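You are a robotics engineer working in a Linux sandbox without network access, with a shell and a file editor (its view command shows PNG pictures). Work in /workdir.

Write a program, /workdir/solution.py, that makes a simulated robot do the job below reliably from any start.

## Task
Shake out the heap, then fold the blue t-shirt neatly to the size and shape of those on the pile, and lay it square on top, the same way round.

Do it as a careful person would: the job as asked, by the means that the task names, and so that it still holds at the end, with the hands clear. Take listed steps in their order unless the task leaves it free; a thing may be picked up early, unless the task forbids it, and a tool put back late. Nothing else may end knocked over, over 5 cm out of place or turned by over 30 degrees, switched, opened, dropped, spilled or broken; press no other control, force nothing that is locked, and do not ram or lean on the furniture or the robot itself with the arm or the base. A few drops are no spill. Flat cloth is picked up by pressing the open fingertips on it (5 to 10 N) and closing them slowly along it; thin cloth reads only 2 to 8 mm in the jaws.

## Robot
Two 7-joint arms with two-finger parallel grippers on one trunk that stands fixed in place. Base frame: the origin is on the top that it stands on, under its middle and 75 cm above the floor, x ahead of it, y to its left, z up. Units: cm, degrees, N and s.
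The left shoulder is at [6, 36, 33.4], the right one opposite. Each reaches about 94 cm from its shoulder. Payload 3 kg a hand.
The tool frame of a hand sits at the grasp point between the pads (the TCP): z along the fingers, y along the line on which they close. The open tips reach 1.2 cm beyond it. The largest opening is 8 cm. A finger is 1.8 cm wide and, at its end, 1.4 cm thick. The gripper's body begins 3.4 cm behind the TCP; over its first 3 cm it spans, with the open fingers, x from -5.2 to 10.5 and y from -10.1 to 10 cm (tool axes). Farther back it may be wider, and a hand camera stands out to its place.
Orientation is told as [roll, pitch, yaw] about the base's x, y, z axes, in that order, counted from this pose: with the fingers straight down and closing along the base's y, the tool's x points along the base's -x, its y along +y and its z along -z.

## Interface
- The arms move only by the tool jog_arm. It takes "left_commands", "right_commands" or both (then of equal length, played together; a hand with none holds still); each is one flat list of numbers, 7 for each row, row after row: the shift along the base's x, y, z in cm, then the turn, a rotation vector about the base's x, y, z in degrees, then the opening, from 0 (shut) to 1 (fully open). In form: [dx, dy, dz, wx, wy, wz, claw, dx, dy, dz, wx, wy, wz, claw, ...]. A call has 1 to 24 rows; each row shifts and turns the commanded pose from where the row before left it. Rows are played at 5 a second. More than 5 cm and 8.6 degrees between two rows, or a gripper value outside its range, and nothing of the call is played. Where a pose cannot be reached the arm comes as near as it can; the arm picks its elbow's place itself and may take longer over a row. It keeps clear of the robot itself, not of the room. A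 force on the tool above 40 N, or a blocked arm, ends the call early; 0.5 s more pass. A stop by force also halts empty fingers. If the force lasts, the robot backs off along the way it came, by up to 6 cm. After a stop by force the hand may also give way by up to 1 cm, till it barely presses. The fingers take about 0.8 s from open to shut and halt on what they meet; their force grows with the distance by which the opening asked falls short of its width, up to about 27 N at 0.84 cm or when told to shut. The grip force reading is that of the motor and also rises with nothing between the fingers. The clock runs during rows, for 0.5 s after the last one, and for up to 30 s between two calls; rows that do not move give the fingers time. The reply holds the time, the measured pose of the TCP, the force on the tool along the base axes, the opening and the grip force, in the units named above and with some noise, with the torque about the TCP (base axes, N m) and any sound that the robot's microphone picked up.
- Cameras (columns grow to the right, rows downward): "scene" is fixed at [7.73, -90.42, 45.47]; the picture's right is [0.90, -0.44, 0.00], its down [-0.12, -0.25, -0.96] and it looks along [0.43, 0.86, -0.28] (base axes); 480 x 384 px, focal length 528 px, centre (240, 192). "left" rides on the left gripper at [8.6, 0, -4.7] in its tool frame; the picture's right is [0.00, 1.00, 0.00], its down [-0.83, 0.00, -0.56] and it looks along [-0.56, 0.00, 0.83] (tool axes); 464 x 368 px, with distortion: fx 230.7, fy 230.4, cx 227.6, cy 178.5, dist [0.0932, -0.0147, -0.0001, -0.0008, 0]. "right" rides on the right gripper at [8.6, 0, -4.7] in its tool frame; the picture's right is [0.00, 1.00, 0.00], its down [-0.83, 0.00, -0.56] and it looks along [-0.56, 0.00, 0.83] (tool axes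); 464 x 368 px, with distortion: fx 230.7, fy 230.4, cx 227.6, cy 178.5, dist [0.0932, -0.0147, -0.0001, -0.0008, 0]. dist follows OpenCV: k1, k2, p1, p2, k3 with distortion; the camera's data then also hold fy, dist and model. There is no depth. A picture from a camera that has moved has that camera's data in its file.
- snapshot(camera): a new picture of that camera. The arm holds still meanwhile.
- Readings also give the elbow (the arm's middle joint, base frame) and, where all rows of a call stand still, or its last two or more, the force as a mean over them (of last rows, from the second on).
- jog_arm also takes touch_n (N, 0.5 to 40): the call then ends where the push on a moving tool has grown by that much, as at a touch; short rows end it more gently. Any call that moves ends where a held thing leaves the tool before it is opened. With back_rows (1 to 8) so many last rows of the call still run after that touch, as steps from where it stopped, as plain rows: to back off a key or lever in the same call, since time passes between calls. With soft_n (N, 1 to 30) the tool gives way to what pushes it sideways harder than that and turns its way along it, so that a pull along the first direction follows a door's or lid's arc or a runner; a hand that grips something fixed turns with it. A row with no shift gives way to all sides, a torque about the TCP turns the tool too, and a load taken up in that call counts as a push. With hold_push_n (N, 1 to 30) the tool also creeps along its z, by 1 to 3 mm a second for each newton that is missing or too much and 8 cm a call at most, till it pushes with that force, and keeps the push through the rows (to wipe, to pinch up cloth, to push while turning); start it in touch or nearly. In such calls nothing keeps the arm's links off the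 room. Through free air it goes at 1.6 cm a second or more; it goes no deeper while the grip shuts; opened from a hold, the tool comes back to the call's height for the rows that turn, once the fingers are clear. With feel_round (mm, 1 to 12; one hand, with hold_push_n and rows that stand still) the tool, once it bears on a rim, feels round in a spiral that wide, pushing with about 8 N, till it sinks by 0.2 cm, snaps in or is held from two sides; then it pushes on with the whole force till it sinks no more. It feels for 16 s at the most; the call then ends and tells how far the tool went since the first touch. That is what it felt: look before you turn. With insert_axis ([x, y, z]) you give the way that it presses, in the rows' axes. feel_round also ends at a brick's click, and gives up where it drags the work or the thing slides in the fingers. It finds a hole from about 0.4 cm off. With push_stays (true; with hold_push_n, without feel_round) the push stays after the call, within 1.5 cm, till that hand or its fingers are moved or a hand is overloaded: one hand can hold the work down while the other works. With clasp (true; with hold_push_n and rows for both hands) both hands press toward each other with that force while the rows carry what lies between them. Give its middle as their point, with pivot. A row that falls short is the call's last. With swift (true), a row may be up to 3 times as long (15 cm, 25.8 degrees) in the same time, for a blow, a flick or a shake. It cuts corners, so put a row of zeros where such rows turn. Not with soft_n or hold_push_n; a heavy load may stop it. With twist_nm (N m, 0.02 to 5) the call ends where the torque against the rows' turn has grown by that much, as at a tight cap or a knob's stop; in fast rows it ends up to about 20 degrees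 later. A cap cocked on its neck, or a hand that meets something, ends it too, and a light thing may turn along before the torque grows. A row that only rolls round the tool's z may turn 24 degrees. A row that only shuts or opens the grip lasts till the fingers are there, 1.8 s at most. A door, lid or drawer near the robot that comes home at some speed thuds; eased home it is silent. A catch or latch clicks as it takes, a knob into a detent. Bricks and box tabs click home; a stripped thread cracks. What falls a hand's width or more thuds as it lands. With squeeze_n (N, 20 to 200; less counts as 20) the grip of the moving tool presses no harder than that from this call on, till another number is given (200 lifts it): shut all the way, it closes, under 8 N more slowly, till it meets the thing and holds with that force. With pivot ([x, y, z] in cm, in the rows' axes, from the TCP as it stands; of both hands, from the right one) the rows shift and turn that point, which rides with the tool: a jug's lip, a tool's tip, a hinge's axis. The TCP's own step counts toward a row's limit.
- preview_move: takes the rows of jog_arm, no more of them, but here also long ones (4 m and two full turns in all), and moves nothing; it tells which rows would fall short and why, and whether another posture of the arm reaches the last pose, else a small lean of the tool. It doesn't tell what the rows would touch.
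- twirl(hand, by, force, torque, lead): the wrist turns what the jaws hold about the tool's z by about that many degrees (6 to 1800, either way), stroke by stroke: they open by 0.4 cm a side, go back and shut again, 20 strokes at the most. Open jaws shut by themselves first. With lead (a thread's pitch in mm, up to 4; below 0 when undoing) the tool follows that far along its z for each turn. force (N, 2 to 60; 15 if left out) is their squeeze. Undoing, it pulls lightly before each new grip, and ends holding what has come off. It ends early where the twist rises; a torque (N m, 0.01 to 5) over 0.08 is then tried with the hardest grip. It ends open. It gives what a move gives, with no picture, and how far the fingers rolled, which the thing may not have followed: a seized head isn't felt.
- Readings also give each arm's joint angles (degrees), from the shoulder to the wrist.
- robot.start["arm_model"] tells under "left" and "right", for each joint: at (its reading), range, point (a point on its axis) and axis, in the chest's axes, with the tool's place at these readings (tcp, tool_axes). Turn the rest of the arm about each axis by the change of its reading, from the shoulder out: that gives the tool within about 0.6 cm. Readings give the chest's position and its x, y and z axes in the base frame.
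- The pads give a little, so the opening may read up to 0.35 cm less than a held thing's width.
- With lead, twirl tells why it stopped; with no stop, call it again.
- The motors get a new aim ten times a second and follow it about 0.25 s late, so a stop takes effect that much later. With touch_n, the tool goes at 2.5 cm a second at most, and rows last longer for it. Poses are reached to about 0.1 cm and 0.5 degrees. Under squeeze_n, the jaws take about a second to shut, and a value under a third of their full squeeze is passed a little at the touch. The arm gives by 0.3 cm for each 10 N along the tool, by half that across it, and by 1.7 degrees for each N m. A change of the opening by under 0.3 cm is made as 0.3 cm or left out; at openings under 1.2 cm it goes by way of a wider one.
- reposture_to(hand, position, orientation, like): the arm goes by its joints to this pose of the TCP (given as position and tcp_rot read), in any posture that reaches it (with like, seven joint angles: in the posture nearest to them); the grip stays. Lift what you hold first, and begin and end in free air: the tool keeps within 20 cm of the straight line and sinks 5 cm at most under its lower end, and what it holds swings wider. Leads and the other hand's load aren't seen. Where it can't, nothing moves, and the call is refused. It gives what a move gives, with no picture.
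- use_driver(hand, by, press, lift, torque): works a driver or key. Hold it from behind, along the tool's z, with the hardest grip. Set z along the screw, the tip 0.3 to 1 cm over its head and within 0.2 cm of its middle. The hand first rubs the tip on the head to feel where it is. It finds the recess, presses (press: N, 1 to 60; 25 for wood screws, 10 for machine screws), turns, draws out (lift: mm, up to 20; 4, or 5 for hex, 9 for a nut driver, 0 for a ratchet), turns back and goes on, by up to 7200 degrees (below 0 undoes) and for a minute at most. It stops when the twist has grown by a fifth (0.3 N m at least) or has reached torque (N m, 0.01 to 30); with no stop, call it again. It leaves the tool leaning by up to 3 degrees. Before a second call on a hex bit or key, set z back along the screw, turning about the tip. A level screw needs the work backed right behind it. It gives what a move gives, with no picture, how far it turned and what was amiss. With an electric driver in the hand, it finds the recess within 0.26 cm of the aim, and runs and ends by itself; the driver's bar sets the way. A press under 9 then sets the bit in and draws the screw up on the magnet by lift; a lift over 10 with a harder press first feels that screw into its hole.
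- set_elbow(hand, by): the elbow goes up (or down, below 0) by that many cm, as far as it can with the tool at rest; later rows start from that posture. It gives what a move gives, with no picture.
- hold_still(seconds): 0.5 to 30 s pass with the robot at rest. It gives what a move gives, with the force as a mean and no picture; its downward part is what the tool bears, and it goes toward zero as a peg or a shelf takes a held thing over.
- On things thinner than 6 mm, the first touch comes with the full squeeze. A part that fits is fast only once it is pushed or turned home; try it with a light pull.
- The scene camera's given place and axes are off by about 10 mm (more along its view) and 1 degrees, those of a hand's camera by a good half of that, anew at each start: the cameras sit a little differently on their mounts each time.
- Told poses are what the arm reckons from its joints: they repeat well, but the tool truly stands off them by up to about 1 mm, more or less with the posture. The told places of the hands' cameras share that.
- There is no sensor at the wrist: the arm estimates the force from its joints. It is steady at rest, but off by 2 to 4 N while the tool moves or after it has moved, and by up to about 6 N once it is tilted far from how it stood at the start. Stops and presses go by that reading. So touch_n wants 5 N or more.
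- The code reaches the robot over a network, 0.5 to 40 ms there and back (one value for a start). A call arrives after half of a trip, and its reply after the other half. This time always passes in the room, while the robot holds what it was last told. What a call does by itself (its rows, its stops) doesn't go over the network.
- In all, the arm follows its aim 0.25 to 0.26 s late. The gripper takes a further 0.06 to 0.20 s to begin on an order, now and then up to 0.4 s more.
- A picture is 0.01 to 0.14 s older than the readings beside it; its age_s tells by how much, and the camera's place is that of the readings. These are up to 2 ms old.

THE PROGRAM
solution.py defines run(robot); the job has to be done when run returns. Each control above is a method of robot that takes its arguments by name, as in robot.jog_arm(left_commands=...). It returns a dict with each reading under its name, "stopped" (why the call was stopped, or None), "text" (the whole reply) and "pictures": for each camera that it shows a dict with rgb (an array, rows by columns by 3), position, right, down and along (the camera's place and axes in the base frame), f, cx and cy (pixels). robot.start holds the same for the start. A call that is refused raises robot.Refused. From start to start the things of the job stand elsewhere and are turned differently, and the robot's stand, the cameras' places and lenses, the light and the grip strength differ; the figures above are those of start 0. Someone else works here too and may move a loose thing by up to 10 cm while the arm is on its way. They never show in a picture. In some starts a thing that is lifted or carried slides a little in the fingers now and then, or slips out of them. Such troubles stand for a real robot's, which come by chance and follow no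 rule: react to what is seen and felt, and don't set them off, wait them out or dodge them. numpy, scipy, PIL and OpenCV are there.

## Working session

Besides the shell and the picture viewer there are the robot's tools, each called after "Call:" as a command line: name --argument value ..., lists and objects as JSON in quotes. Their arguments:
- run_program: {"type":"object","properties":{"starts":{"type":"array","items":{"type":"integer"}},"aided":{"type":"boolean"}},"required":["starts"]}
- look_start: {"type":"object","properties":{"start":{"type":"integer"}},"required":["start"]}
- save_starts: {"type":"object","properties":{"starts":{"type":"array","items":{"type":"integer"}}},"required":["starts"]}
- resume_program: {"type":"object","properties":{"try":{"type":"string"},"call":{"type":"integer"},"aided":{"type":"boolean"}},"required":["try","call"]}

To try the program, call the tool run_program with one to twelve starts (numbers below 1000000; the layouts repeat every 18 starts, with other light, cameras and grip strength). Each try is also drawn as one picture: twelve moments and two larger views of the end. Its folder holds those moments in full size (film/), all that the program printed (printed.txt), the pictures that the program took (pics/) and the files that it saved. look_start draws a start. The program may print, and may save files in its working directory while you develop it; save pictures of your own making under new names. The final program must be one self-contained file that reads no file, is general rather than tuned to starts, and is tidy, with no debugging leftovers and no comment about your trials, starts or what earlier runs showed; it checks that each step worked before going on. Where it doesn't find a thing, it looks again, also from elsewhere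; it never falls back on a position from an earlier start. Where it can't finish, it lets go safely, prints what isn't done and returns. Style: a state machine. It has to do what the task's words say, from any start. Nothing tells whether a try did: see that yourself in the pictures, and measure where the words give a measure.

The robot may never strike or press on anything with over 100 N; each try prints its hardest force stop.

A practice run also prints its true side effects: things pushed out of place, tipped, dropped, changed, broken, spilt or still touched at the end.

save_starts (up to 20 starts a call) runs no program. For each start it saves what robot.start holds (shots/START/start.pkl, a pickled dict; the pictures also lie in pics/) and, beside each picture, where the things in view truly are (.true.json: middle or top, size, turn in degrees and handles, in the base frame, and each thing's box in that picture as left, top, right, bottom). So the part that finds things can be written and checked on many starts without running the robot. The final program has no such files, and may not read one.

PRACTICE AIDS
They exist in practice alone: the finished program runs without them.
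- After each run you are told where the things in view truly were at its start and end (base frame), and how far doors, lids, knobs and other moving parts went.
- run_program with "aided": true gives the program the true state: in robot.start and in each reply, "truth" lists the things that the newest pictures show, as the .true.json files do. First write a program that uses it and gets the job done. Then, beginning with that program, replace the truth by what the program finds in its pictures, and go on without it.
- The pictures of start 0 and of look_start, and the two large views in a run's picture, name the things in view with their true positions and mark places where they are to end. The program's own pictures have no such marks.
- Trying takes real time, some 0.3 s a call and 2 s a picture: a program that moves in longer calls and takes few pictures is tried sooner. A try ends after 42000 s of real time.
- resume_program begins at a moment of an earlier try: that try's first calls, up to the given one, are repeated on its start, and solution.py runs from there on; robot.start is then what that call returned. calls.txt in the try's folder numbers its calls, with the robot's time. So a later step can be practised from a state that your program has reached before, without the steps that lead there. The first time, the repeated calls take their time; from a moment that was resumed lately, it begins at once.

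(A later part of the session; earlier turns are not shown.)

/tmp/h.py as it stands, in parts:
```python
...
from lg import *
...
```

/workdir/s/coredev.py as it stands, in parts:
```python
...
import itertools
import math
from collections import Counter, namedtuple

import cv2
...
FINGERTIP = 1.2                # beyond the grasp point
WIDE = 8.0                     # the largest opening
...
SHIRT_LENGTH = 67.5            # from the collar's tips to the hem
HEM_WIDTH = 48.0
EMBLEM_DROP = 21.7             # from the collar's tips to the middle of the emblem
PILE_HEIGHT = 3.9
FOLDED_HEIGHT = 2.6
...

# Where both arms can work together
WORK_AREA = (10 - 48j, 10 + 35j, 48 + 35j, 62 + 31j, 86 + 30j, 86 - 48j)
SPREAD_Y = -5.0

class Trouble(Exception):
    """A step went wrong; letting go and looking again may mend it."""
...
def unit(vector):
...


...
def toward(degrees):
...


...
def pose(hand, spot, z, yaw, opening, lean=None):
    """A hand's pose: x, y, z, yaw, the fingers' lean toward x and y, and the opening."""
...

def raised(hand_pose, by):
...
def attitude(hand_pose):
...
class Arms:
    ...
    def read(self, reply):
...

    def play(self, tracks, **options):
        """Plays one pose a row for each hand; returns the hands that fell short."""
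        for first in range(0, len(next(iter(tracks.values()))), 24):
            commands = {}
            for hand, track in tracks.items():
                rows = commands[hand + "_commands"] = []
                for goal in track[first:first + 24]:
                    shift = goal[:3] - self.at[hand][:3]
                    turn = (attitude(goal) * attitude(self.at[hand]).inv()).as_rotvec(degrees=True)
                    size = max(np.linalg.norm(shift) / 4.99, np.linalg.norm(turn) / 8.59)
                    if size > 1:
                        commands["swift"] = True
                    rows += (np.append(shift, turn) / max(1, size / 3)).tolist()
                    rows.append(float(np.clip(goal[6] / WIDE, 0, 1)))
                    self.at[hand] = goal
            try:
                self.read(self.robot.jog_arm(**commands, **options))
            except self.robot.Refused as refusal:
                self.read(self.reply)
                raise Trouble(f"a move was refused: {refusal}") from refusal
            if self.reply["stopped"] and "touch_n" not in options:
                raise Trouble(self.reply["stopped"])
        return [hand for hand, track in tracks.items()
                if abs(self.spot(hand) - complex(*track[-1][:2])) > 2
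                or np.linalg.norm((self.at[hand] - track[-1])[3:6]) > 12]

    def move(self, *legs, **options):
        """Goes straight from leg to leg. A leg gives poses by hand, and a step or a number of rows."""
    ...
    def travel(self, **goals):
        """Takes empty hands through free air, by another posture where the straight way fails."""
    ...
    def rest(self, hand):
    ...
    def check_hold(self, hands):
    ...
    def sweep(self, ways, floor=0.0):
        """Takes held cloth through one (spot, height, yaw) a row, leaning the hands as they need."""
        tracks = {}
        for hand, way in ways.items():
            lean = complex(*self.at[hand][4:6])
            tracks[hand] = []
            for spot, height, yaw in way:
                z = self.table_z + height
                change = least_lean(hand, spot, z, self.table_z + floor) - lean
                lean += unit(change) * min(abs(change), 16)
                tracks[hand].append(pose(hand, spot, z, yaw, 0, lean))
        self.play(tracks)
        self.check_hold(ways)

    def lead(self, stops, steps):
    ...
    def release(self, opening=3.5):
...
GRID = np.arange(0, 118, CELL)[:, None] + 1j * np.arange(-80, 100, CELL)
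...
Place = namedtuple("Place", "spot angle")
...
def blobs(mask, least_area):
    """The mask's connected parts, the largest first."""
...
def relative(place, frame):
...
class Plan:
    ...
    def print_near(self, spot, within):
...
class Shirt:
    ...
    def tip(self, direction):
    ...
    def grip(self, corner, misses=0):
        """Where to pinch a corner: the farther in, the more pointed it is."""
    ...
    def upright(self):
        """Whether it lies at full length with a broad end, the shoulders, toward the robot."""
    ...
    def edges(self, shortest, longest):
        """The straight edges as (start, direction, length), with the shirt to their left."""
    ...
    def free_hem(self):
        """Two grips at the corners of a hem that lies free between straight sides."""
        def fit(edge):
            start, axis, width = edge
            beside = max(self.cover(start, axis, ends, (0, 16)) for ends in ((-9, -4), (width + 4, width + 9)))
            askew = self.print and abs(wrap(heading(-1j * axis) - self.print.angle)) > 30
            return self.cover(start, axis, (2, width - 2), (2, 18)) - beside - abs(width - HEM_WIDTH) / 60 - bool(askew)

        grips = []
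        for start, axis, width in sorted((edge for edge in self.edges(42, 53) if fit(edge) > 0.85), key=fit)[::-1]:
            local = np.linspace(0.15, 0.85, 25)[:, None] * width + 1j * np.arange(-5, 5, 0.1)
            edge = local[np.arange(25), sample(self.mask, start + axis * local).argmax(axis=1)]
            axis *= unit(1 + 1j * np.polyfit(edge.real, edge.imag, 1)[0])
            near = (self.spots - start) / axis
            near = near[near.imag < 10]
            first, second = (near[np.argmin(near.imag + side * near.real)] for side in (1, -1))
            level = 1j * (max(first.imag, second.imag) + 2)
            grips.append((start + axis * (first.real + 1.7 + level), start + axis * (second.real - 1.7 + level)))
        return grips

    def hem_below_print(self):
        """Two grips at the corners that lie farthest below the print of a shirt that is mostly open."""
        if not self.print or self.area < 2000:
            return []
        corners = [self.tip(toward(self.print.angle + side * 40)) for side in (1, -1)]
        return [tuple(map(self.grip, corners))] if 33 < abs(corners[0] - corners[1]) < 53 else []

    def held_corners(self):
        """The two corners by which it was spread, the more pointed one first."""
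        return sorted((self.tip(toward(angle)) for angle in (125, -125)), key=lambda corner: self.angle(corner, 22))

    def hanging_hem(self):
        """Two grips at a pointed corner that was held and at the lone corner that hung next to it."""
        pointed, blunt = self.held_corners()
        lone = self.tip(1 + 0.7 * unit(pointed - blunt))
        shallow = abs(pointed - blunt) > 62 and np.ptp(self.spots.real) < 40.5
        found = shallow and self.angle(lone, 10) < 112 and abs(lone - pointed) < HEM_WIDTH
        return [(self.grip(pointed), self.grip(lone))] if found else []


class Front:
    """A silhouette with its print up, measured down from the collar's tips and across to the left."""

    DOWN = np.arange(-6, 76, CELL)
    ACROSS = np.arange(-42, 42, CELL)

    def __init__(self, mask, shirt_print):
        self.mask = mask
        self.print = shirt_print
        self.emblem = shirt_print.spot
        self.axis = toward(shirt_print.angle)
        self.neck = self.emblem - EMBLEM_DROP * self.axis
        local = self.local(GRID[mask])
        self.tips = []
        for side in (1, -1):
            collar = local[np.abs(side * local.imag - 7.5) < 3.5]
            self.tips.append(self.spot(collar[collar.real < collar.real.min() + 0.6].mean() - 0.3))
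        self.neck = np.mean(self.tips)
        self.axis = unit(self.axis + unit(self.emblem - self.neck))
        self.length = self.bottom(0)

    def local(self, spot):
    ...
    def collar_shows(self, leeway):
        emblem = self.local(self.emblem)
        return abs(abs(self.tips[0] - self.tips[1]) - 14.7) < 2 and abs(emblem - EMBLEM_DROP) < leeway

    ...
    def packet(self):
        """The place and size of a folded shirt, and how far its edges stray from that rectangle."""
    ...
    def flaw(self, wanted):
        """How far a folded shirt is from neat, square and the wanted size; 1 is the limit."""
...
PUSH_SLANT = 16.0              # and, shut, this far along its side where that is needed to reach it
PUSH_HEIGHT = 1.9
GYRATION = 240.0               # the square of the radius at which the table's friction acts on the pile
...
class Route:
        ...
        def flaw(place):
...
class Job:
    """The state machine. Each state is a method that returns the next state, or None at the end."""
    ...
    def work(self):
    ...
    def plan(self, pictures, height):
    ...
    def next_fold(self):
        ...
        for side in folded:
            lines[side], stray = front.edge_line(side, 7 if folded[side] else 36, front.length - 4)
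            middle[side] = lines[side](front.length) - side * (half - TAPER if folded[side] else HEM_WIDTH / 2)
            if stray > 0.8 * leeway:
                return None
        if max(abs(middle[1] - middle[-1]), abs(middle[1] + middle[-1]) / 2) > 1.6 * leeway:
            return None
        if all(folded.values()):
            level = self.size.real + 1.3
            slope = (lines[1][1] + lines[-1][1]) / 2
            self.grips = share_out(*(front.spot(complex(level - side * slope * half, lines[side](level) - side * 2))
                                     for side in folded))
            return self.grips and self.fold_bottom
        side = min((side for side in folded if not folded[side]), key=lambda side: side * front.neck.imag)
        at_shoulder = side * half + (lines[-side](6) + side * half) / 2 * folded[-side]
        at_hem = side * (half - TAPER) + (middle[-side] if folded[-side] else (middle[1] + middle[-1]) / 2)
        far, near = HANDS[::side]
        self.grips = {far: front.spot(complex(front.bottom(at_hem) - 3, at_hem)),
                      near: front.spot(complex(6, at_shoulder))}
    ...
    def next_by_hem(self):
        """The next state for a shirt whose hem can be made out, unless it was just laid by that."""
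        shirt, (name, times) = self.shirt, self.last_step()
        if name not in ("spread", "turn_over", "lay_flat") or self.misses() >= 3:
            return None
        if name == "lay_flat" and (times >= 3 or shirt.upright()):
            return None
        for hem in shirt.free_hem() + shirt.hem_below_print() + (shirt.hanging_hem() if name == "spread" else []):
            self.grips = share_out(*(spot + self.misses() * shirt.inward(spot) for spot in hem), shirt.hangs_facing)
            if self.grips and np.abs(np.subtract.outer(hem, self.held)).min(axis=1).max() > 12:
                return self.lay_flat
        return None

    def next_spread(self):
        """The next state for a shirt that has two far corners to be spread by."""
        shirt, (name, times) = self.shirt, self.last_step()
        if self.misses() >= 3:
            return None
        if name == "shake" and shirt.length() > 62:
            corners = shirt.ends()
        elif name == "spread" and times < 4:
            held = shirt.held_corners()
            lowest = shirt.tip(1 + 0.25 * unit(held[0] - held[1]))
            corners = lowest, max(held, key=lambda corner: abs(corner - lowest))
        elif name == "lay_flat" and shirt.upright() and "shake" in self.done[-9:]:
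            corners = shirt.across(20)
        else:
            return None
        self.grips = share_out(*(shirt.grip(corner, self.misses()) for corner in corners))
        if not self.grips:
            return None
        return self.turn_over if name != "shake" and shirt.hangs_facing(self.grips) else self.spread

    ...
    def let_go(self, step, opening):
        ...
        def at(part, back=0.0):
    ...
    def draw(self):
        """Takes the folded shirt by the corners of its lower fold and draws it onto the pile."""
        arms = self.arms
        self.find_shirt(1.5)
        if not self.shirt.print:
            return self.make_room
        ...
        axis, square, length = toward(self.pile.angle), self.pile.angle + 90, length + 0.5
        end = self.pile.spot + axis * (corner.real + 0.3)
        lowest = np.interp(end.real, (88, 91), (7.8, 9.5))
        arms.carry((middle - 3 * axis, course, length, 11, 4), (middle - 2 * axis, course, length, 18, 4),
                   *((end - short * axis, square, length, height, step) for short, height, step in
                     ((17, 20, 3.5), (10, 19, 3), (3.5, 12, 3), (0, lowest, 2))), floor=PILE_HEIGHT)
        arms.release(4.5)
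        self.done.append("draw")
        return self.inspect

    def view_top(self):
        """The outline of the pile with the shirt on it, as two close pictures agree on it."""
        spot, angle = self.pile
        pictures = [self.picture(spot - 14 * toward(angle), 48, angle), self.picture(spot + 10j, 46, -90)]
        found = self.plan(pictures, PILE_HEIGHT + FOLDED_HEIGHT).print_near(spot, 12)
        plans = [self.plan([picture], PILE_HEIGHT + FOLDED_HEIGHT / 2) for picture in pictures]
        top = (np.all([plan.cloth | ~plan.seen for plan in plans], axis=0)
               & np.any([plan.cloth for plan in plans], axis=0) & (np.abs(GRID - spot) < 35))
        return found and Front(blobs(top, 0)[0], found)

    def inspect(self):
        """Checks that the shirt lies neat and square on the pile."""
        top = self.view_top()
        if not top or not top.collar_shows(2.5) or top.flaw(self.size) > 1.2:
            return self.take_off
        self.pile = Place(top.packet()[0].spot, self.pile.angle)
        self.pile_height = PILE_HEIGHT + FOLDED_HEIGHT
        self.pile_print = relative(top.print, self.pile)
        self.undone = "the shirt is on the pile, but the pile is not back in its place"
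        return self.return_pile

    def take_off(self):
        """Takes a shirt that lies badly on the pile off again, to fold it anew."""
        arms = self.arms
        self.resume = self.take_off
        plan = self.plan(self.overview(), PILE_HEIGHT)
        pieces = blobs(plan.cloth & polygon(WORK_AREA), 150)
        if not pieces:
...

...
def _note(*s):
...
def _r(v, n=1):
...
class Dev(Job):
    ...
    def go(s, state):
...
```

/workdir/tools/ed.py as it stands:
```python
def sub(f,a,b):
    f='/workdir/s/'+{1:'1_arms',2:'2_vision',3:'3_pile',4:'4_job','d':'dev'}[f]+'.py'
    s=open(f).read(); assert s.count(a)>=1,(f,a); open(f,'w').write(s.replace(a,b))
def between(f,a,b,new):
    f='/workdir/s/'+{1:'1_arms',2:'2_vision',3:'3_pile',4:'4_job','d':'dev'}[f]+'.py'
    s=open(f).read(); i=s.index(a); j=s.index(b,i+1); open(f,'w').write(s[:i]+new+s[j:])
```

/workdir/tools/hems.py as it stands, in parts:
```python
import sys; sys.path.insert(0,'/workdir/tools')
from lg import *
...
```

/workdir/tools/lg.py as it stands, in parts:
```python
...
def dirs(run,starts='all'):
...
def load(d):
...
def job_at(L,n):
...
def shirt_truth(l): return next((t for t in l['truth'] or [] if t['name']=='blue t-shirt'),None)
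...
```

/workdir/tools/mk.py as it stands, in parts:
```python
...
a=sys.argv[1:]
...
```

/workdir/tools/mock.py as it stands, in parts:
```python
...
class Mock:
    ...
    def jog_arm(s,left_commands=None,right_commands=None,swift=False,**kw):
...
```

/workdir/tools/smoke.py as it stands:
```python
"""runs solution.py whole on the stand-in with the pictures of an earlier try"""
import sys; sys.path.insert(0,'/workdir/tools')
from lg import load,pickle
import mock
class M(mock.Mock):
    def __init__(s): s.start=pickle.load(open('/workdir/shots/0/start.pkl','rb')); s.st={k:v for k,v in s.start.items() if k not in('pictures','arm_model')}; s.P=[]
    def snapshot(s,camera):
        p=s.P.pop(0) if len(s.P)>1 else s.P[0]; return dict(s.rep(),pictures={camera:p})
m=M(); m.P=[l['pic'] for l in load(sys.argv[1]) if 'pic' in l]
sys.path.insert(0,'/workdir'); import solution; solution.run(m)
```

View /workdir/view/a.png

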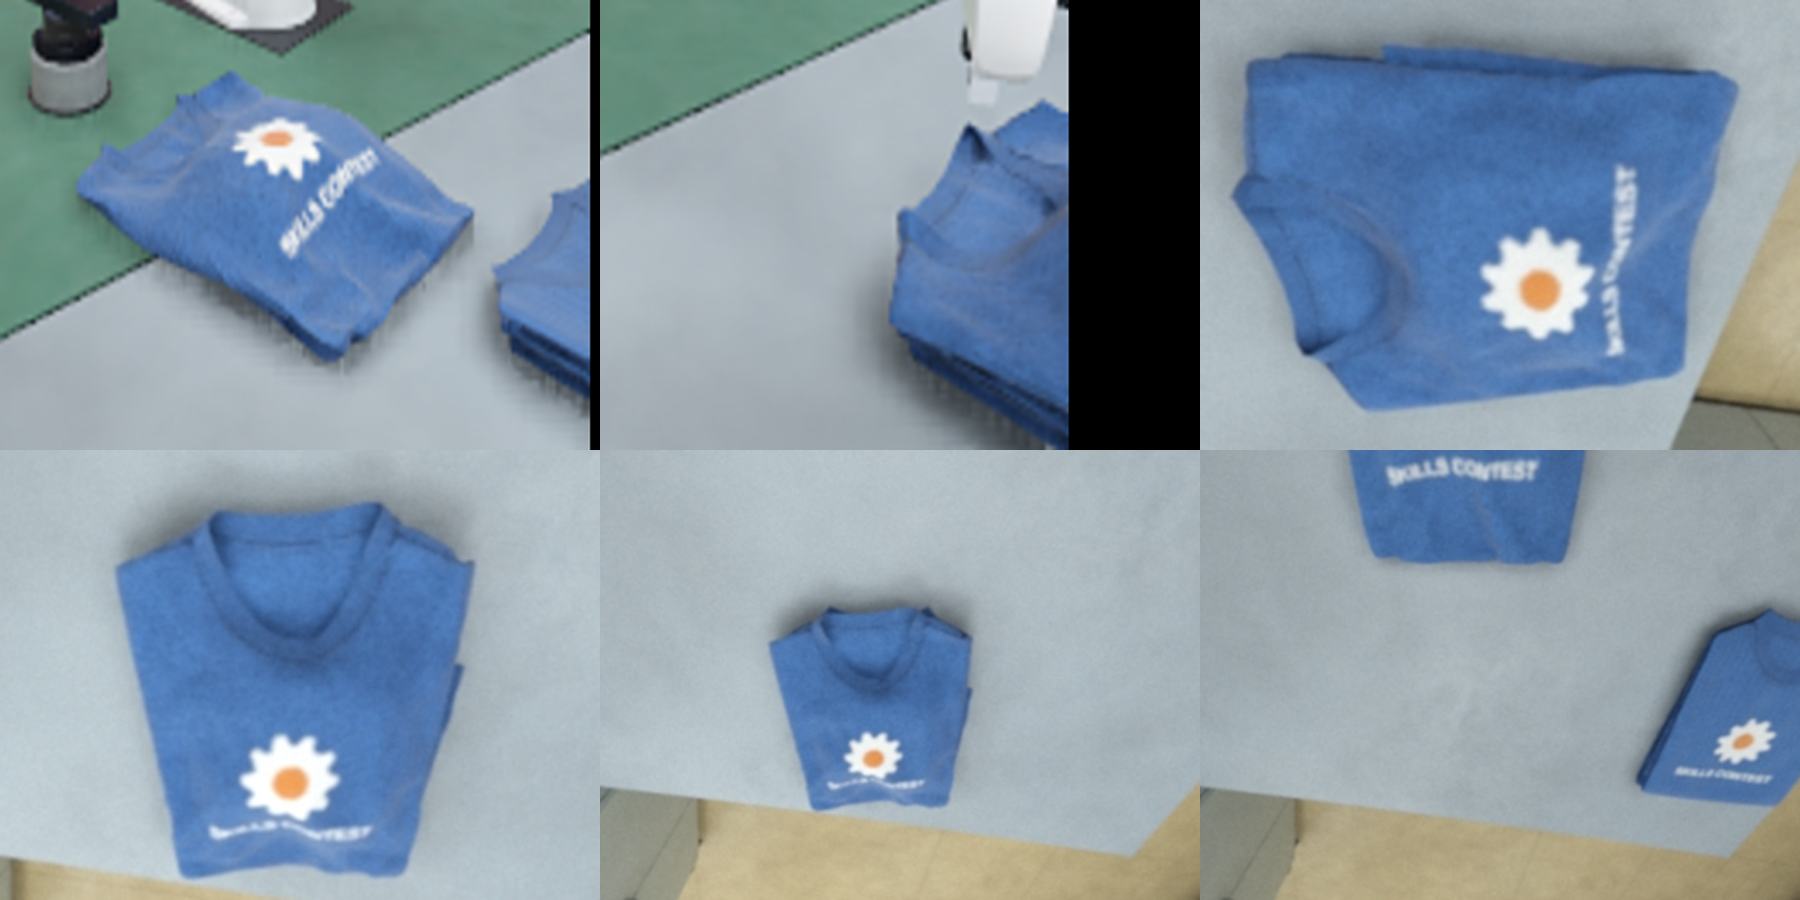

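```bash
cd /workdir && grep -ho "as far as the arm can: row[^(]*" runs/*/notes.txt | sed 's/[0-9]\+/N/g' | sort | uniq -c; cat tools/mock.py | head -50; cat > /tmp/e.py <<'E'
import sys; sys.path.insert(0,'/workdir/tools')
from ed import *
sub(1,"import math\n","import math\nimport re\n")
between(1,"    def play(self","        return [hand for hand, track in tracks.items()",'''    def jog(self, tracks, **options):
        """Makes one call of one pose a row for each hand; returns how many rows were played."""
        commands = {}
        for hand, track in tracks.items():
            rows = commands[hand + "_commands"] = []
            for now, goal in zip([self.at[hand], *track], track):
                shift = goal[:3] - now[:3]
                turn = (attitude(goal) * attitude(now).inv()).as_rotvec(degrees=True)
                size = max(np.linalg.norm(shift) / 4.99, np.linalg.norm(turn) / 8.59)
                if size > 1:
                    commands["swift"] = True
                rows += (np.append(shift, turn) / max(1, size / 3)).tolist()
                rows.append(float(np.clip(goal[6] / WIDE, 0, 1)))
        try:
            reply = self.robot.jog_arm(**commands, **options)
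        except self.robot.Refused as refusal:
            raise Trouble(f"a move was refused: {refusal}") from refusal
        fell_short = re.search(r"as far as the arm can: rows? (\\d+)", reply["text"])
        played = int(fell_short[1]) if fell_short else len(track)
        self.at.update({hand: track[played - 1] for hand, track in tracks.items()})
        self.read(reply)
        if reply["stopped"] and "touch_n" not in options:
            raise Trouble(reply["stopped"])
        return played

    def play(self, tracks, **options):
        """Plays one pose a row for each hand, going on after near misses; returns the hands that fell short."""
        done = 0
        while done < len(next(iter(tracks.values()))):
            done += self.jog({hand: track[done:done + 24] for hand, track in tracks.items()}, **options)
            if any(np.linalg.norm((self.at[hand] - track[done - 1])[:3]) > 6 for hand, track in tracks.items()):
                break
''')
sub(1,"""        self.play(tracks)
        self.check_hold(ways)
""","""        if any(np.linalg.norm((self.at[hand] - tracks[hand][-1])[:3]) > 8 for hand in self.play(tracks)):
            raise Trouble("the cloth cannot be taken that way")
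        self.check_hold(ways)
""")
sub(1,"""                if abs(self.spot(hand) - complex(*track[-1][:2])) > 2
""","""                if np.linalg.norm((self.at[hand] - track[-1])[:3]) > 2
""")
sub(3,"PUSH_HEIGHT = 1.9","PUSH_HEIGHT = 1.6")
sub(4,"level = self.size.real + 1.3","level = self.size.real + 0.4")
sub(4,"slope = (lines[1][1] + lines[-1][1]) / 2\n","slope = (lines[1][1] + lines[-1][1]) / 2 + SKEW\n")
sub(1,"\n\n# Where both arms","\nSKEW = 0.02                    # the slant of the last fold, against the cloth's bias\n\n# Where both arms")
sub(4,"(corner.real + 0.3)","(corner.real - 0.2)")
sub(4,"        lowest = np.interp(end.real, (88, 91), (7.8, 9.5))\n","")
sub(4,"(3.5, 12, 3), (0, lowest, 2)","(3.5, 12.5, 3), (0, 9.2, 2)")
# hems
between(2,"    def hem_below_print","    def held_corners",'''    def hem_toward(self, angle):
        """Two grips at the corners that lie farthest this way, if they are about a hem's width apart."""
        corners = [self.tip(toward(angle + side * 35)) for side in (1, -1)]
        edge = (corners[0] - corners[1]) / toward(angle)
        return [tuple(map(self.grip, corners))] if 33 < abs(edge) < 53 and abs(edge.real) < 22 else []

''')
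between(2,"    def hanging_hem","\n\nclass Front",'''    def hanging_hem(self):
        """Two grips at a pointed corner that was held and at the lone corner that hung next to it."""
        pointed, blunt = self.held_corners()
        lone = self.tip(1 + 0.7 * unit(pointed - blunt))
        shallow = abs(pointed - blunt) > 62 and np.ptp(self.spots.real) < 40.5
        found = shallow and self.angle(lone, 10) < 112 and abs(lone - pointed) < HEM_WIDTH
        return [(self.grip(pointed), self.grip(lone))] if found else []

    def sleeves(self):
        """The sleeve that hung lowest and the one that was held, after a spread from hem to sleeve.

        Where the hanging sleeve's tip shares its place with the hem, its shoulder stands in for it.
        """
        pointed, blunt = self.held_corners()
        along = unit(blunt - pointed)
        lowest, shared = self.tip(1 - 0.25 * along), self.tip(1 - 0.7 * along)
        column = self.spots[np.abs(self.spots.imag - (shared + 13 * along).imag) < 1]
        if abs(blunt - pointed) > 68 and np.ptp(self.spots.real) < 37 and np.any(column.real > shared.real - 4):
            return column[np.argmax(column.real)], blunt
        return lowest, max(pointed, blunt, key=lambda corner: abs(corner - lowest))
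''')
between(4,"            held = shirt.held_corners()","        elif name == \"lay_flat\" and shirt.upright()","            corners = shirt.sleeves()\n")
sub(4,"""        for hem in shirt.free_hem() + shirt.hem_below_print() + (shirt.hanging_hem() if name == "spread" else []):
""","""        hems = shirt.free_hem()
        if shirt.print and shirt.area > 2000:
            hems += shirt.hem_toward(shirt.print.angle)
        if name == "turn_over" and shirt.area > 1300:
            hems += shirt.hem_toward(-90)
        if name == "spread":
            hems += shirt.hanging_hem()
        for hem in hems:
""")
sub(2,"abs(width - HEM_WIDTH) / 60","abs(width - HEM_WIDTH) / 100")
sub(2,"self.edges(42, 53)","self.edges(37, 53)")
# pat and height
sub(4,"""        arms.release(4.5)
        self.done.append("draw")
        return self.inspect
""","""        self.let_go("draw", 4.5)
        return self.pat

    def pat(self):
        \"\"\"Pats the middle of the shirt down, where it may stand hollow.\"\"\"
        arms = self.arms
        spot, angle = self.pile
        pats = [pose("left", spot + toward(angle) * along, arms.table_z + PILE_HEIGHT + FINGERTIP + 1.3, angle, WIDE)
                for along in (-4, 4)]
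        arms.travel(left=raised(pats[0], 9), right=arms.rest("right"))
        arms.move(*({"left": raised(down, up), "step": 2.5} for down in pats for up in (5, 0, 0, 5)))
        return self.inspect
""")
between(4,"    def view_top","    def take_off",'''    def view_top(self):
        """The outline of the pile with the shirt on it, as two close pictures agree on it, and its height."""
        spot, angle = self.pile
        pictures = [self.picture(spot - 14 * toward(angle), 48, angle), self.picture(spot + 10j, 46, -90)]
        height = PILE_HEIGHT + FOLDED_HEIGHT / 2
        plans = [self.plan([picture], height) for picture in pictures]
        prints = [plan.print_near(spot, 14) for plan in plans]
        if not all(prints):
            return None, None
        slants = [(complex(*picture["position"][:2]) - found.spot) / (picture["position"][2] - height)
                  for picture, found in zip(pictures, prints)]
        rise = ((prints[1].spot - prints[0].spot) / (slants[0] - slants[1])).real
        top = (np.all([plan.cloth | ~plan.seen for plan in plans], axis=0)
               & np.any([plan.cloth for plan in plans], axis=0) & (np.abs(GRID - spot) < 35))
        return Front(blobs(top, 0)[0], Place(prints[0].spot + rise * slants[0], prints[0].angle)), height + rise

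    def inspect(self):
        """Checks that the shirt lies flat, neat and square on the pile."""
        top, height = self.view_top()
        if not top or not top.collar_shows(3) or top.flaw(self.size) > 1.25 or height > PILE_HEIGHT + 2 * FOLDED_HEIGHT:
            return self.take_off
        self.pile = Place(top.packet()[0].spot, self.pile.angle)
        self.pile_print, self.pile_height = relative(top.print, self.pile), height
        self.undone = "the shirt is on the pile, but the pile is not back in its place"
        return self.return_pile

''')
sub(4,"        top = self.view_top()\n","        top, _ = self.view_top()\n")
E
python3 /tmp/e.py; python3 tools/hems.py missed wrong | tail -30
```

```text
     36 as far as the arm can: row N 
"""Kinematic stand-in for dry runs: the table is a flat picture."""
import sys,glob,os,pickle,math; sys.path[:0]=['/workdir/src','/workdir/tools']
import numpy as np,cv2
from scipy.spatial.transform import Rotation as Rot
import base
RD=np.diag([-1.,1,-1])
class Mock:
    class Refused(Exception): pass
    def __init__(s,n):
        s.start=pickle.load(open(f'/workdir/shots/{n}/start.pkl','rb'))
        L=pickle.load(open(sorted(glob.glob(f'/workdir/runs/00[45]_start{n}'))[-1]+'/log.pkl','rb'))
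        s.start['truth']=L[1]['truth']
        o=[base.ortho(l['pic'],0,.25) for l in L]; G=base.grid(.25)
        s.tex=np.where((G[...,1]>3)[...,None],o[0][0],o[1][0]); s.tex[s.tex.sum(-1)==0]=(110,165,135)
        s.st={k:v for k,v in s.start.items() if k not in('pictures','arm_model')}
    def rep(s,stop=None): return dict(s.st,stopped=stop,pictures={})
    def jog_arm(s,left_commands=None,right_commands=None,swift=False,**kw):
        stop=None
        if left_commands and right_commands: assert len(left_commands)==len(right_commands)
        assert not(swift and ('hold_push_n' in kw or 'soft_n' in kw))
        for h,c in(('left',left_commands),('right',right_commands)):
            if c is None: continue
            assert all(type(v) is float for v in c)
            R=np.array(c).reshape(-1,7); assert 1<=len(R)<=24
            p=np.array(s.st[h+'_position']); r=Rot.from_euler('xyz',s.st[h+'_tcp_rot'],degrees=True)
            for w in R:
                k=3 if swift else 1
                assert np.linalg.norm(w[:3])<=5*k and np.linalg.norm(w[3:6])<=8.6*k and 0<=w[6]<=1,w
                p=p+w[:3]; r=Rot.from_rotvec(w[3:6],degrees=True)*r
                if 'touch_n' in kw and p[2]<1: p[2]=1; stop='touch'; break
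            s.st[h+'_position']=p.tolist(); s.st[h+'_tcp_rot']=r.as_euler('xyz',degrees=True).tolist(); s.st[h+'_opening']=max(.5,w[6]*8)
        s.st['time_s']+=len(R)*.2+.5
        return s.rep(stop)
    def hold_still(s,seconds): s.st['time_s']+=seconds; return s.rep()
    def preview_move(s,**k): return dict(text='all reached',stopped=None)
    def reposture_to(s,hand,position,orientation,like=None):
        s.st[hand+'_position']=list(position); s.st[hand+'_tcp_rot']=list(orientation); return s.rep()
    def snapshot(s,camera):
        p=dict(s.start['pictures'][camera])
        if camera!='scene':
            R=Rot.from_euler('xyz',s.st[camera+'_tcp_rot'],degrees=True).as_matrix()@RD
            p.update(position=np.array(s.st[camera+'_position'])+R@[8.6,0,-4.7],right=R@[0,1,0],down=R@[-.8268,0,-.5625],along=R@[-.5625,0,.8268])
            h,w=p['rgb'].shape[:2]; uv=np.stack(np.meshgrid(np.arange(w),np.arange(h)),-1).astype(np.float32)
            n=cv2.undistortPoints(uv.reshape(-1,1,2),np.array([[p['f'],0,p['cx']],[0,p['fy'],p['cy']],[0,0,1]]),p['dist']).reshape(h,w,2)
            d=n[...,:1]*p['right']+n[...,1:]*p['down']+p['along']; t=np.where(d[...,2]<-.01,-p['position'][2]/np.minimum(d[...,2],-.01),1e4)
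            W=p['position']+d*t[...,None]
            p['rgb']=cv2.remap(s.tex,((W[...,1]-base.Y0)/.25).astype(np.float32),((W[...,0]-base.X0)/.25).astype(np.float32),1,borderValue=(150,150,140))
        return dict(s.rep(),pictures={camera:p})
if __name__=='__main__':
    import runpy
27.64#81 w lay_ ['shake', 'spread'] held 75 depth 39.0 ang 101/104 d 46.4 pa 67 hem 36.7 area 1622 1
28.72#107 w lay_ ['spread', 'spread'] held 58 depth 55.8 ang 94/126 d 51.0 pa 73 hem 35.7 area 2456 2
28.72#135 m turn ['lay_flat', 'spread'] held 48 depth 51.6 ang 99/109 d 51.8 pa 104 hem 20.1 area 2410 0
28.72#147 w lay_ ['spread', 'lay_flat'] held 57 depth 46.5 ang 116/133 d 45.1 pa 80 hem 28.9 area 2252 6
28.74#112 m  ['spread', 'lay_flat'] held 63 depth 66.0 ang 119/129 d 32.0 pa 117 hem 31.3 area 2935 0
29.90#70 m spre ['shake', 'spread'] held 77 depth 35.7 ang 149/146 d 41.7 pa 51 hem 43.2 area 1553 0
29.90#102 w lay_ ['lay_flat', 'turn_over'] held 32 depth 55.8 ang 131/160 d 45.6 pa 100 hem 15.6 area 1488 2
29.90#142 m turn ['shake', 'spread'] held 74 depth 37.5 ang 135/118 d 38.2 pa 57 hem 40.4 area 1737 0
29.92#151 m turn ['shake', 'spread'] held 80 depth 34.2 ang 146/150 d 40.1 pa 43 hem 37.8 area 1766 0
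29.96#143 w lay_ ['spread', 'spread'] held 53 depth 56.4 ang 101/113 d 49.9 pa 72 hem 41.3 area 2606 2
29.101#101 m spre ['shake', 'spread'] held 77 depth 33.0 ang 128/137 d 38.9 pa 58 hem 36.0 area 1748 0
29.101#135 w lay_ ['lay_flat', 'turn_over'] held 32 depth 62.7 ang 111/127 d 51.2 pa 94 hem 23.3 area 1635 0
31.112#80 m spre ['shake', 'spread'] held 77 depth 33.0 ang 117/127 d 41.9 pa 52 hem 41.7 area 1789 0
31.120#90 m spre ['shake', 'spread'] held 79 depth 33.6 ang 117/118 d 44.0 pa 44 hem 42.1 area 1754 0
31.120#153 m turn ['shake', 'spread'] held 80 depth 41.7 ang 111/116 d 47.7 pa 50 hem 40.0 area 1858 0
31.123#81 m spre ['shake', 'spread'] held 74 depth 33.9 ang 117/117 d 42.6 pa 52 hem 39.5 area 1779 0
32.126#71 m spre ['shake', 'spread'] held 74 depth 34.2 ang 123/118 d 40.7 pa 51 hem 40.9 area 1581 0
32.126#87 m spre ['spread', 'spread'] held 58 depth 47.7 ang 62/77 d 74.3 pa 47 hem 48.5 area 1372 0
32.126#104 m  ['spread', 'spread'] held 76 depth 34.2 ang 147/169 d 37.8 pa 45 hem 41.1 area 1341 0
32.126#175 m turn ['shake', 'spread'] held 71 depth 37.5 ang 148/157 d 34.1 pa 67 hem 25.8 area 1802 0
32.134#80 m spre ['shake', 'spread'] held 79 depth 33.0 ang 123/128 d 41.3 pa 52 hem 41.2 area 1795 0
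32.135#137 w lay_ ['trouble', 'spread'] held 70 depth 32.7 ang 105/113 d 43.7 pa 57 hem 42.1 area 1486 0
32.135#152 w lay_ ['spread', 'lay_flat'] held 52 depth 68.7 ang 101/148 d 48.5 pa 111 hem 46.2 area 2815 2
Counter({'right': 41, 'none': 28, 'missed': 15, 'wrong': 8})
```

View /workdir/view/a.png

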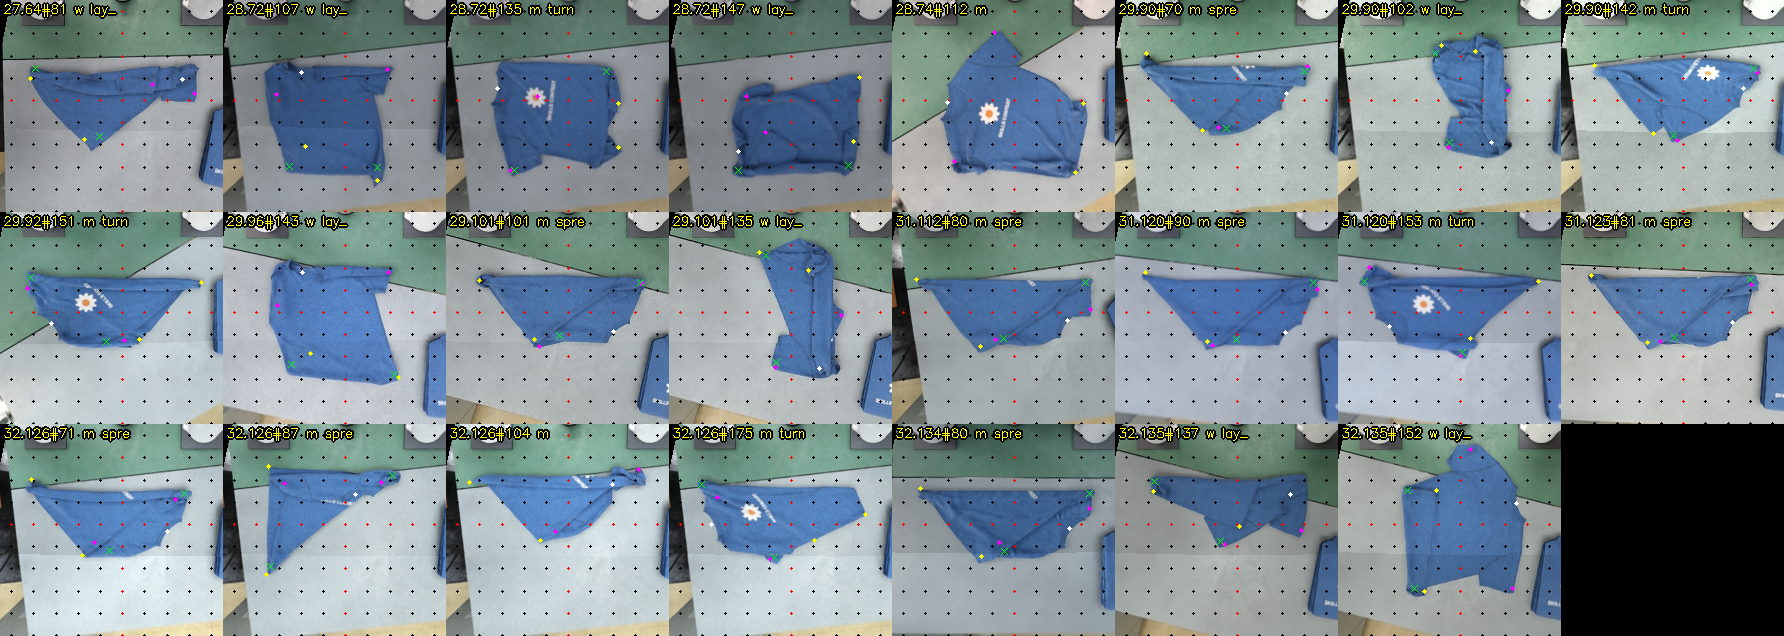

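```bash
cd /workdir && cat > /tmp/e.py <<'E'
import sys; sys.path.insert(0,'/workdir/tools')
from ed import *
sub(2,"shared + 13 * along","shared + 15 * along")
sub(2,"column.real > shared.real - 4","column.real > shared.real - 5")
sub(4,"        hems = shirt.free_hem()\n","        hems = (shirt.hanging_hem() if name == \"spread\" else []) + shirt.free_hem()\n")
sub(4,"""        if name == "spread":
            hems += shirt.hanging_hem()
""","")
E
python3 /tmp/e.py; sed -i 's/return dict(s.st,stopped=stop,pictures={})/return dict(s.st,stopped=stop,pictures={},text="")/' tools/mock.py; python3 tools/hems.py | tail -1
cat > s/spy.py <<'E'
def spy(job,relax=1.0):
    fl=Front.flaw
    def flaw(s,w):
        v=fl(s,w); _note("FLAW",_r(v,2),_r(s.packet()),"emblem",_r(s.local(s.emblem)),"tips",_r(abs(s.tips[0]-s.tips[1]))); return v/relax
    Front.flaw=flaw
    vt=Job.view_top
    def view_top(job):
        job.picture(job.pile.spot-toward(job.pile.angle)*(20-14j),22,job.pile.angle-35)
        top,h=vt(job); _note("HEIGHT",h and _r(h-PILE_HEIGHT))
        return top,h
    Job.view_top=view_top
E
cat > s/t2.py <<'E'
def main(job):
    spy(job,1.3)
    job.stop=lambda j,n:j.robot.t>330 and n in("shake","spread","turn_over") or j.robot.t>640 or j.visits["recover"]>=6 or n=="take_off"
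    job.work()
E
cat > s/t3.py <<'E'
def main(job):
    spy(job,1.5)
    p=Job.pat
    def pat(job):
        job.view_top(); return p(job)
    Job.pat=pat
    job.stop=lambda j,n: n in("shake","spread","turn_over","take_off","return_pile")
    job.go(job.assess)
E
python3 tools/mk.py spy.py t2.py; cd /tmp; rm -f notes.txt; for s in 031_start109 031_start111 031_start112 031_start123 031_start125 032_start137; do python3 /workdir/tools/smoke.py $s >/dev/null; grep -E "FLAW|HEIGHT|TROUBLE|Trace|Error" /tmp/notes.txt | cut -c1-150; rm /tmp/notes.txt; echo; done; python3 - <<'E'
import sys; sys.path.insert(0,'/workdir/tools')
from lg import *
for d in dirs('032')+dirs('031'):
    L=load(d); A=[l for l in L if 'pic' in l and l['state']=='inspect'][-2:]
    if not A: continue
    j=job_at(L,A[0]['n']); P=[a['pic'] for a in A]; j.picture=lambda *a:P.pop(0)
    t,h=j.view_top(); print(d,rr(h-3.9),rr(shirt_truth(A[0])['top_z']-j.arms.table_z-3.9),rr(t.local(t.emblem)),rr(abs(t.tips[0]-t.tips[1])),rr(t.flaw(37.2+28.6j),2),rr(t.packet()))
E
cd /workdir; python3 tools/mk.py spy.py t3.py 032_start132:143
```

```text
Counter({'right': 42, 'none': 28, 'missed': 15, 'wrong': 7})
FLAW 0.65 [[(34.7, -0.9), 0.7], (35.5, 27.9), 1.0] emblem (19.5, 0.1) tips 14.6
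HEIGHT 2.7
FLAW 0.57 [[(74.2, -0.4), -0.0], (36.1, 28.3), 0.8] emblem (21.0, -0.2) tips 14.7

FLAW 1.02 [[(33.5, -0.6), 4.0], (35.8, 28.0), 1.5] emblem (21.2, -0.3) tips 14.6
HEIGHT 2.2
FLAW 0.98 [[(73.1, 1.5), 1.0], (34.6, 28.6), 1.0] emblem (21.6, -0.3) tips 13.9

FLAW 0.48 [[(34.2, -0.5), 0.9], (36.4, 28.5), 0.7] emblem (20.6, 0.1) tips 14.3
HEIGHT 4.4
FLAW 0.58 [[(74.9, 0.2), -1.2], (36.4, 28.9), 0.8] emblem (21.2, -0.3) tips 14.9
Traceback (most recent call last):
ValueError: zero-size array to reduction operation minimum which has no identity

FLAW 0.94 [[(33.6, 1.6), -0.2], (36.7, 28.7), 1.4] emblem (20.9, 0.6) tips 14.4
HEIGHT 3.2
FLAW 0.85 [[(75.1, 1.6), -2.4], (37.6, 28.8), 1.3] emblem (21.8, 0.5) tips 13.7

FLAW 0.89 [[(34.7, 0.8), 1.6], (35.2, 28.8), 1.3] emblem (19.7, -0.3) tips 14.6
HEIGHT 2.5
FLAW 0.7 [[(74.7, 0.3), 3.2], (36.4, 29.3), 1.0] emblem (21.6, 0.1) tips 14.8
HEIGHT 3.2
FLAW 0.86 [[(81.1, 49.9), -12.0], (36.7, 28.1), 1.3] emblem (21.1, 0.1) tips 14.2

FLAW 0.52 [[(34.8, -0.4), 2.7], (37.3, 27.9), 0.8] emblem (20.5, -0.4) tips 14.7
HEIGHT 2.9
FLAW 0.86 [[(76.0, 1.7), 2.0], (37.9, 29.0), 1.3] emblem (21.6, -0.8) tips 14.7
HEIGHT 2.9
FLAW 0.92 [[(76.9, 22.7), 1.3], (37.6, 28.9), 1.4] emblem (21.5, -0.7) tips 15.0

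032_start128 3.4 3.7 (21.9, -0.2) 13.7 1.04 [[(75.2, -0.0), -3.2], (38.2, 28.5), 1.6]
032_start132 7.0 6.2 (21.9, 0.2) 11.0 0.83 [[(75.2, -0.2), 0.1], (37.0, 29.4), 1.2]
032_start135 3.7 3.3 (22.1, -0.1) 12.7 1.22 [[(76.7, 2.3), -0.9], (38.5, 30.0), 1.5]
032_start137 2.8 3.7 (21.7, -0.8) 15.0 0.88 [[(76.0, 1.8), 1.9], (37.9, 29.0), 1.3]
031_start109 2.9 3.7 (21.2, -0.2) 15.0 0.66 [[(74.3, -0.5), -0.3], (36.7, 28.4), 1.0]
031_start111 2.2 3.8 (21.8, -0.3) 13.5 0.94 [[(73.1, 1.5), 1.1], (34.9, 28.7), 1.2]
031_start112 4.4 4.2 (21.3, -0.3) 14.9 0.58 [[(74.9, 0.2), -1.2], (36.4, 28.9), 0.7]
031_start123 3.1 3.9 (22.0, 0.6) 13.8 0.9 [[(74.9, 1.6), -2.4], (37.6, 28.8), 1.4]
031_start125 2.4 3.9 (21.6, 0.1) 14.9 0.83 [[(74.8, 0.3), 3.0], (36.7, 29.3), 1.1]
memory of fold_bottom 143/workdir/solution.py:1266: RuntimeWarning: invalid value encountered in scalar divide
  rise = ((prints[1].spot - prints[0].spot) / (slants[0] - slants[1])).real
```

```bash
cd /workdir && cat > /tmp/e.py <<'E'
import sys; sys.path.insert(0,'/workdir/tools')
from ed import *
sub(2,"""            collar = local[np.abs(side * local.imag - 7.5) < 3.5]
""","""            aside = np.abs(side * local.imag - COLLAR_WIDTH / 2)
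            collar = local[aside < aside.min() + 3.5]
""")
sub(2,"abs(abs(self.tips[0] - self.tips[1]) - 14.7) < 2 and abs(emblem - EMBLEM_DROP) < leeway","abs(width - COLLAR_WIDTH) < max(2, leeway) and abs(self.local(self.emblem) - EMBLEM_DROP) < leeway")
sub(2,"        emblem = self.local(self.emblem)\n","        width = abs(self.tips[0] - self.tips[1])\n")
sub(1,"HEM_WIDTH = 48.0\n","HEM_WIDTH = 48.0\nCOLLAR_WIDTH = 14.7\n")
E
python3 /tmp/e.py; python3 tools/mk.py spy.py t2.py; cd /tmp; python3 /workdir/tools/smoke.py 032_start137; cd /workdir;  python3 tools/mk.py spy.py t3.py 032_start132:143
```

```text
t=289 loosen shake spread spread lay_flat fold_side fold_side fold_bottom draw
memory of fold_bottom 143
```

Call:
resume_program --try "032_start132" --call 143 --aided true

```text
start 132: the program ran to its end; ended at 355 s after 84 calls; force stops 1, the hardest at 40 N; side effects: shirts was pushed out of place; picture: runs/033_start132/film.png
truly, at the start (base frame, cm): blue t-shirt middle [41.2, -31.9, 5.2], its own corners (two of the hem, then the upper outer ends) [[48.5, -37.5, 0.0], [46.4, -35.2, 0.0], [50.9, -29.0, 2.4], [49.7, -29.5, -0.1]], the middle of its top edge [38.5, -30.3, 8.5], 10% lying open
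truly, at the end (base frame, cm): blue t-shirt middle [74.8, -0.1, 5.2], its own corners (two of the hem, then the upper outer ends) [[65.2, -4.6, 4.9], [64.2, 6.7, 4.1], [65.2, 4.5, 5.3], [64.3, -6.9, 4.5]], the middle of its top edge [55.3, 0.1, 3.9], 30% lying open; folded blue t-shirt middle [73.7, -0.5, 2.7], turned 89.0 degrees
t=354 trouble loosen shake spread spread lay_flat fold_side fold_side fold_bottom draw
```

```bash
cd /workdir; grep -E "STATE|FLAW|END|TROUBLE|PUSH|DRAG|STOP|HEIGHT|snap" runs/033_start132/notes.txt | sed 's/ q=\[[^]]*\]//g' | cut -c1-230; python3 tools/ends.py 033; python3 /tmp/h.py 033
```

```text
STATE assess after #143 t=236 grips= pile=[(77.3, 47.4), -7.4]
  #146 snap shirt [[[76.5,-0.7,0.1],[76.3,3.0,0.3],[25.7,4.7,-0.1],[28.2,-4.2,-0.1]],[12.8,2.2,0.7],0.49,3.6]
  #149 snap shirt [[[76.5,-0.7,0.1],[76.3,3.0,0.3],[25.7,4.7,-0.1],[28.2,-4.2,-0.1]],[12.8,2.2,0.7],0.49,3.6]
STATE fold_bottom after #149 t=239 grips={'left': (49.9, 11.2), 'right': (49.8, -10.2)} pile=[(77.3, 47.4), -7.4]
STATE assess after #154 t=258 grips= pile=[(77.3, 47.4), -7.4]
  #157 snap shirt [[[33.2,-3.4,0.0],[33.0,6.2,-0.6],[26.3,4.9,-0.1],[28.0,-5.4,-0.1]],[14.5,1.3,0.0],0.29,6.4]
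  #160 snap shirt [[[33.2,-3.4,0.0],[33.0,6.2,-0.6],[26.3,4.9,-0.1],[28.0,-5.4,-0.1]],[14.5,1.3,0.0],0.29,6.4]
FLAW 0.62 [[(32.5, 0.6), -1.3], (37.3, 28.2), 0.9] emblem (20.9, -0.4) tips 13.6
STATE fetch_pile after #160 t=262 grips={'left': (49.9, 11.2), 'right': (49.8, -10.2)} pile=[(77.3, 47.4), -7.4]
  #163 snap shirt [[[33.2,-3.4,0.0],[33.0,6.2,-0.6],[26.3,4.9,-0.1],[28.0,-5.4,-0.1]],[14.5,1.3,0.0],0.29,6.4]
  #166 snap shirt [[[33.2,-3.4,0.0],[33.0,6.2,-0.6],[26.3,4.9,-0.1],[28.0,-5.4,-0.1]],[14.5,1.3,0.0],0.29,6.4]
PUSH [(77.3, 47.4), -7.6] -> [(76.7, 43.6), -5.9] off -4.5
  #173 snap shirt [[[33.2,-3.4,0.0],[33.0,6.2,-0.6],[26.3,4.9,-0.1],[28.0,-5.4,-0.1]],[14.5,1.3,0.0],0.29,6.4]
  #176 snap shirt [[[33.2,-3.4,0.0],[33.0,6.2,-0.6],[26.3,4.9,-0.1],[28.0,-5.4,-0.1]],[14.5,1.3,0.0],0.29,6.4]
PUSH [(77.5, 43.5), -0.0] -> [(76.5, 33.3), -8.0] off 2.2
  #183 snap shirt [[[33.2,-3.4,0.0],[33.0,6.2,-0.6],[26.3,4.9,-0.1],[28.0,-5.4,-0.1]],[14.5,1.3,0.0],0.29,6.4]
  #186 snap shirt [[[33.2,-3.4,0.0],[33.0,6.2,-0.6],[26.3,4.9,-0.1],[28.0,-5.4,-0.1]],[14.5,1.3,0.0],0.29,6.4]
PUSH [(76.6, 32.9), -5.1] -> [(73.0, -0.4), -4.5] off -0.4
  #193 snap shirt [[[33.2,-3.4,0.0],[33.0,6.2,-0.6],[26.3,4.9,-0.1],[28.0,-5.4,-0.1]],[14.5,1.3,0.0],0.29,6.4]
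  #196 snap shirt [[[33.2,-3.4,0.0],[33.0,6.2,-0.6],[26.3,4.9,-0.1],[28.0,-5.4,-0.1]],[14.5,1.3,0.0],0.29,6.4]
STATE draw after #196 t=304 grips={'left': (49.9, 11.2), 'right': (49.8, -10.2)} pile=[(73.6, -0.6), -0.2]
  #199 snap shirt [[[33.2,-3.4,0.0],[33.0,6.2,-0.6],[26.3,4.9,-0.1],[28.0,-5.4,-0.1]],[14.5,1.3,0.0],0.29,6.4]
  #202 snap shirt [[[33.2,-3.4,0.0],[33.0,6.2,-0.6],[26.3,4.9,-0.1],[28.0,-5.4,-0.1]],[14.5,1.3,0.0],0.29,6.4]
STATE pat after #207 t=330 grips={'left': (49.9, 11.2), 'right': (49.8, -10.2)} pile=[(73.6, -0.6), -0.2]
  #210 snap shirt [[[65.2,-4.6,4.9],[64.2,6.7,4.1],[65.2,4.4,5.4],[64.4,-6.9,4.6]],[55.3,0.1,3.9],0.3,9.1] slab [73.7,-0.5,2.7] 89.0 slab [73.0,-0.9,0.7] 86.0
  #213 snap shirt [[[65.2,-4.6,4.9],[64.2,6.7,4.1],[65.2,4.4,5.4],[64.4,-6.9,4.6]],[55.3,0.1,3.9],0.3,9.1]
  #216 snap shirt [[[65.2,-4.6,4.9],[64.2,6.7,4.1],[65.2,4.4,5.4],[64.4,-6.9,4.6]],[55.3,0.1,3.9],0.3,9.1] slab [73.7,-0.5,2.7] 89.0
HEIGHT 5.7
STATE inspect after #218 t=346 grips={'left': (49.9, 11.2), 'right': (49.8, -10.2)} pile=[(73.6, -0.6), -0.2]
  #221 snap shirt [[[65.2,-4.6,4.9],[64.2,6.7,4.1],[65.2,4.5,5.3],[64.3,-6.9,4.5]],[55.3,0.1,3.9],0.3,8.3] slab [73.7,-0.5,2.7] 89.0 slab [73.0,-0.9,0.7] 86.0
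  #224 snap shirt [[[65.2,-4.6,4.9],[64.2,6.7,4.1],[65.2,4.5,5.3],[64.3,-6.9,4.5]],[55.3,0.1,3.9],0.3,8.3]
  #227 snap shirt [[[65.2,-4.6,4.9],[64.2,6.7,4.1],[65.2,4.5,5.3],[64.3,-6.9,4.5]],[55.3,0.1,3.9],0.3,8.3] slab [73.7,-0.5,2.7] 89.0
HEIGHT 4.7
STATE take_off after #227 t=354 grips={'left': (49.9, 11.2), 'right': (49.8, -10.2)} pile=[(73.6, -0.6), -0.2]
END t=354 home=[(72.4, 30.6), -26.2] pile=[(73.6, -0.6), -0.2] size=(37.4, 28.9) zt=-0.13 mount=[[-0.47, 0.45, 0.06, 0.14, 0.02, 0.47], [0.09, 0.03, 5.36]]
033_start132 ['FLAW 0.62 [[(32.5, 0.6), -1.3], (37.3, 28.2), 0.9] emblem (20.9, -0.4) tips 13.6']
   221 pile [(73.6, -0.6), -0.2] slabs [([73.7, -0.5, 2.7], 89.0), ([73.0, -0.9, 0.7], 86.0)] corners [(-15.6, -13.9), (-15.2, 14.5), (18.2, 13.9), (19.4, -13.1)] neck (-18.4, 0.3) top 8.4
   221 pile [(73.6, -0.6), -0.2] slabs [([73.7, -0.5, 2.7], 89.0), ([73.0, -0.9, 0.7], 86.0)] corners [(-15.6, -13.9), (-15.2, 14.5), (18.2, 13.9), (19.4, -13.1)] neck (-18.4, 0.3) top 8.4
033_start132 149 (49.9, 11.2) (49.8, -10.2) line -0.3
    ang -1.5 neck (-2.4, 0.3) own [(61.4, -0.9), (61.1, 2.8), (10.5, 3.2), (13.2, -5.7)] C [(0.2, -13.5), (-0.2, 13.5), (64.7, -12.1), (64.6, 12.1)]
    ang -0.9 neck (-2.2, 0.2) own [(16.6, -4.2), (16.3, 5.4), (9.6, 4.0), (11.5, -6.3)] C [(-0.3, -14.0), (0.3, 14.0), (33.0, 13.2), (33.9, -13.2)]
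    ang -0.8 neck (-3.0, -0.0) own [(6.9, -4.6), (5.8, 6.7), (6.8, 4.5), (6.1, -6.9)] C [(-0.2, -14.2), (0.2, 14.2), (33.6, 13.5), (34.8, -13.5)]
```

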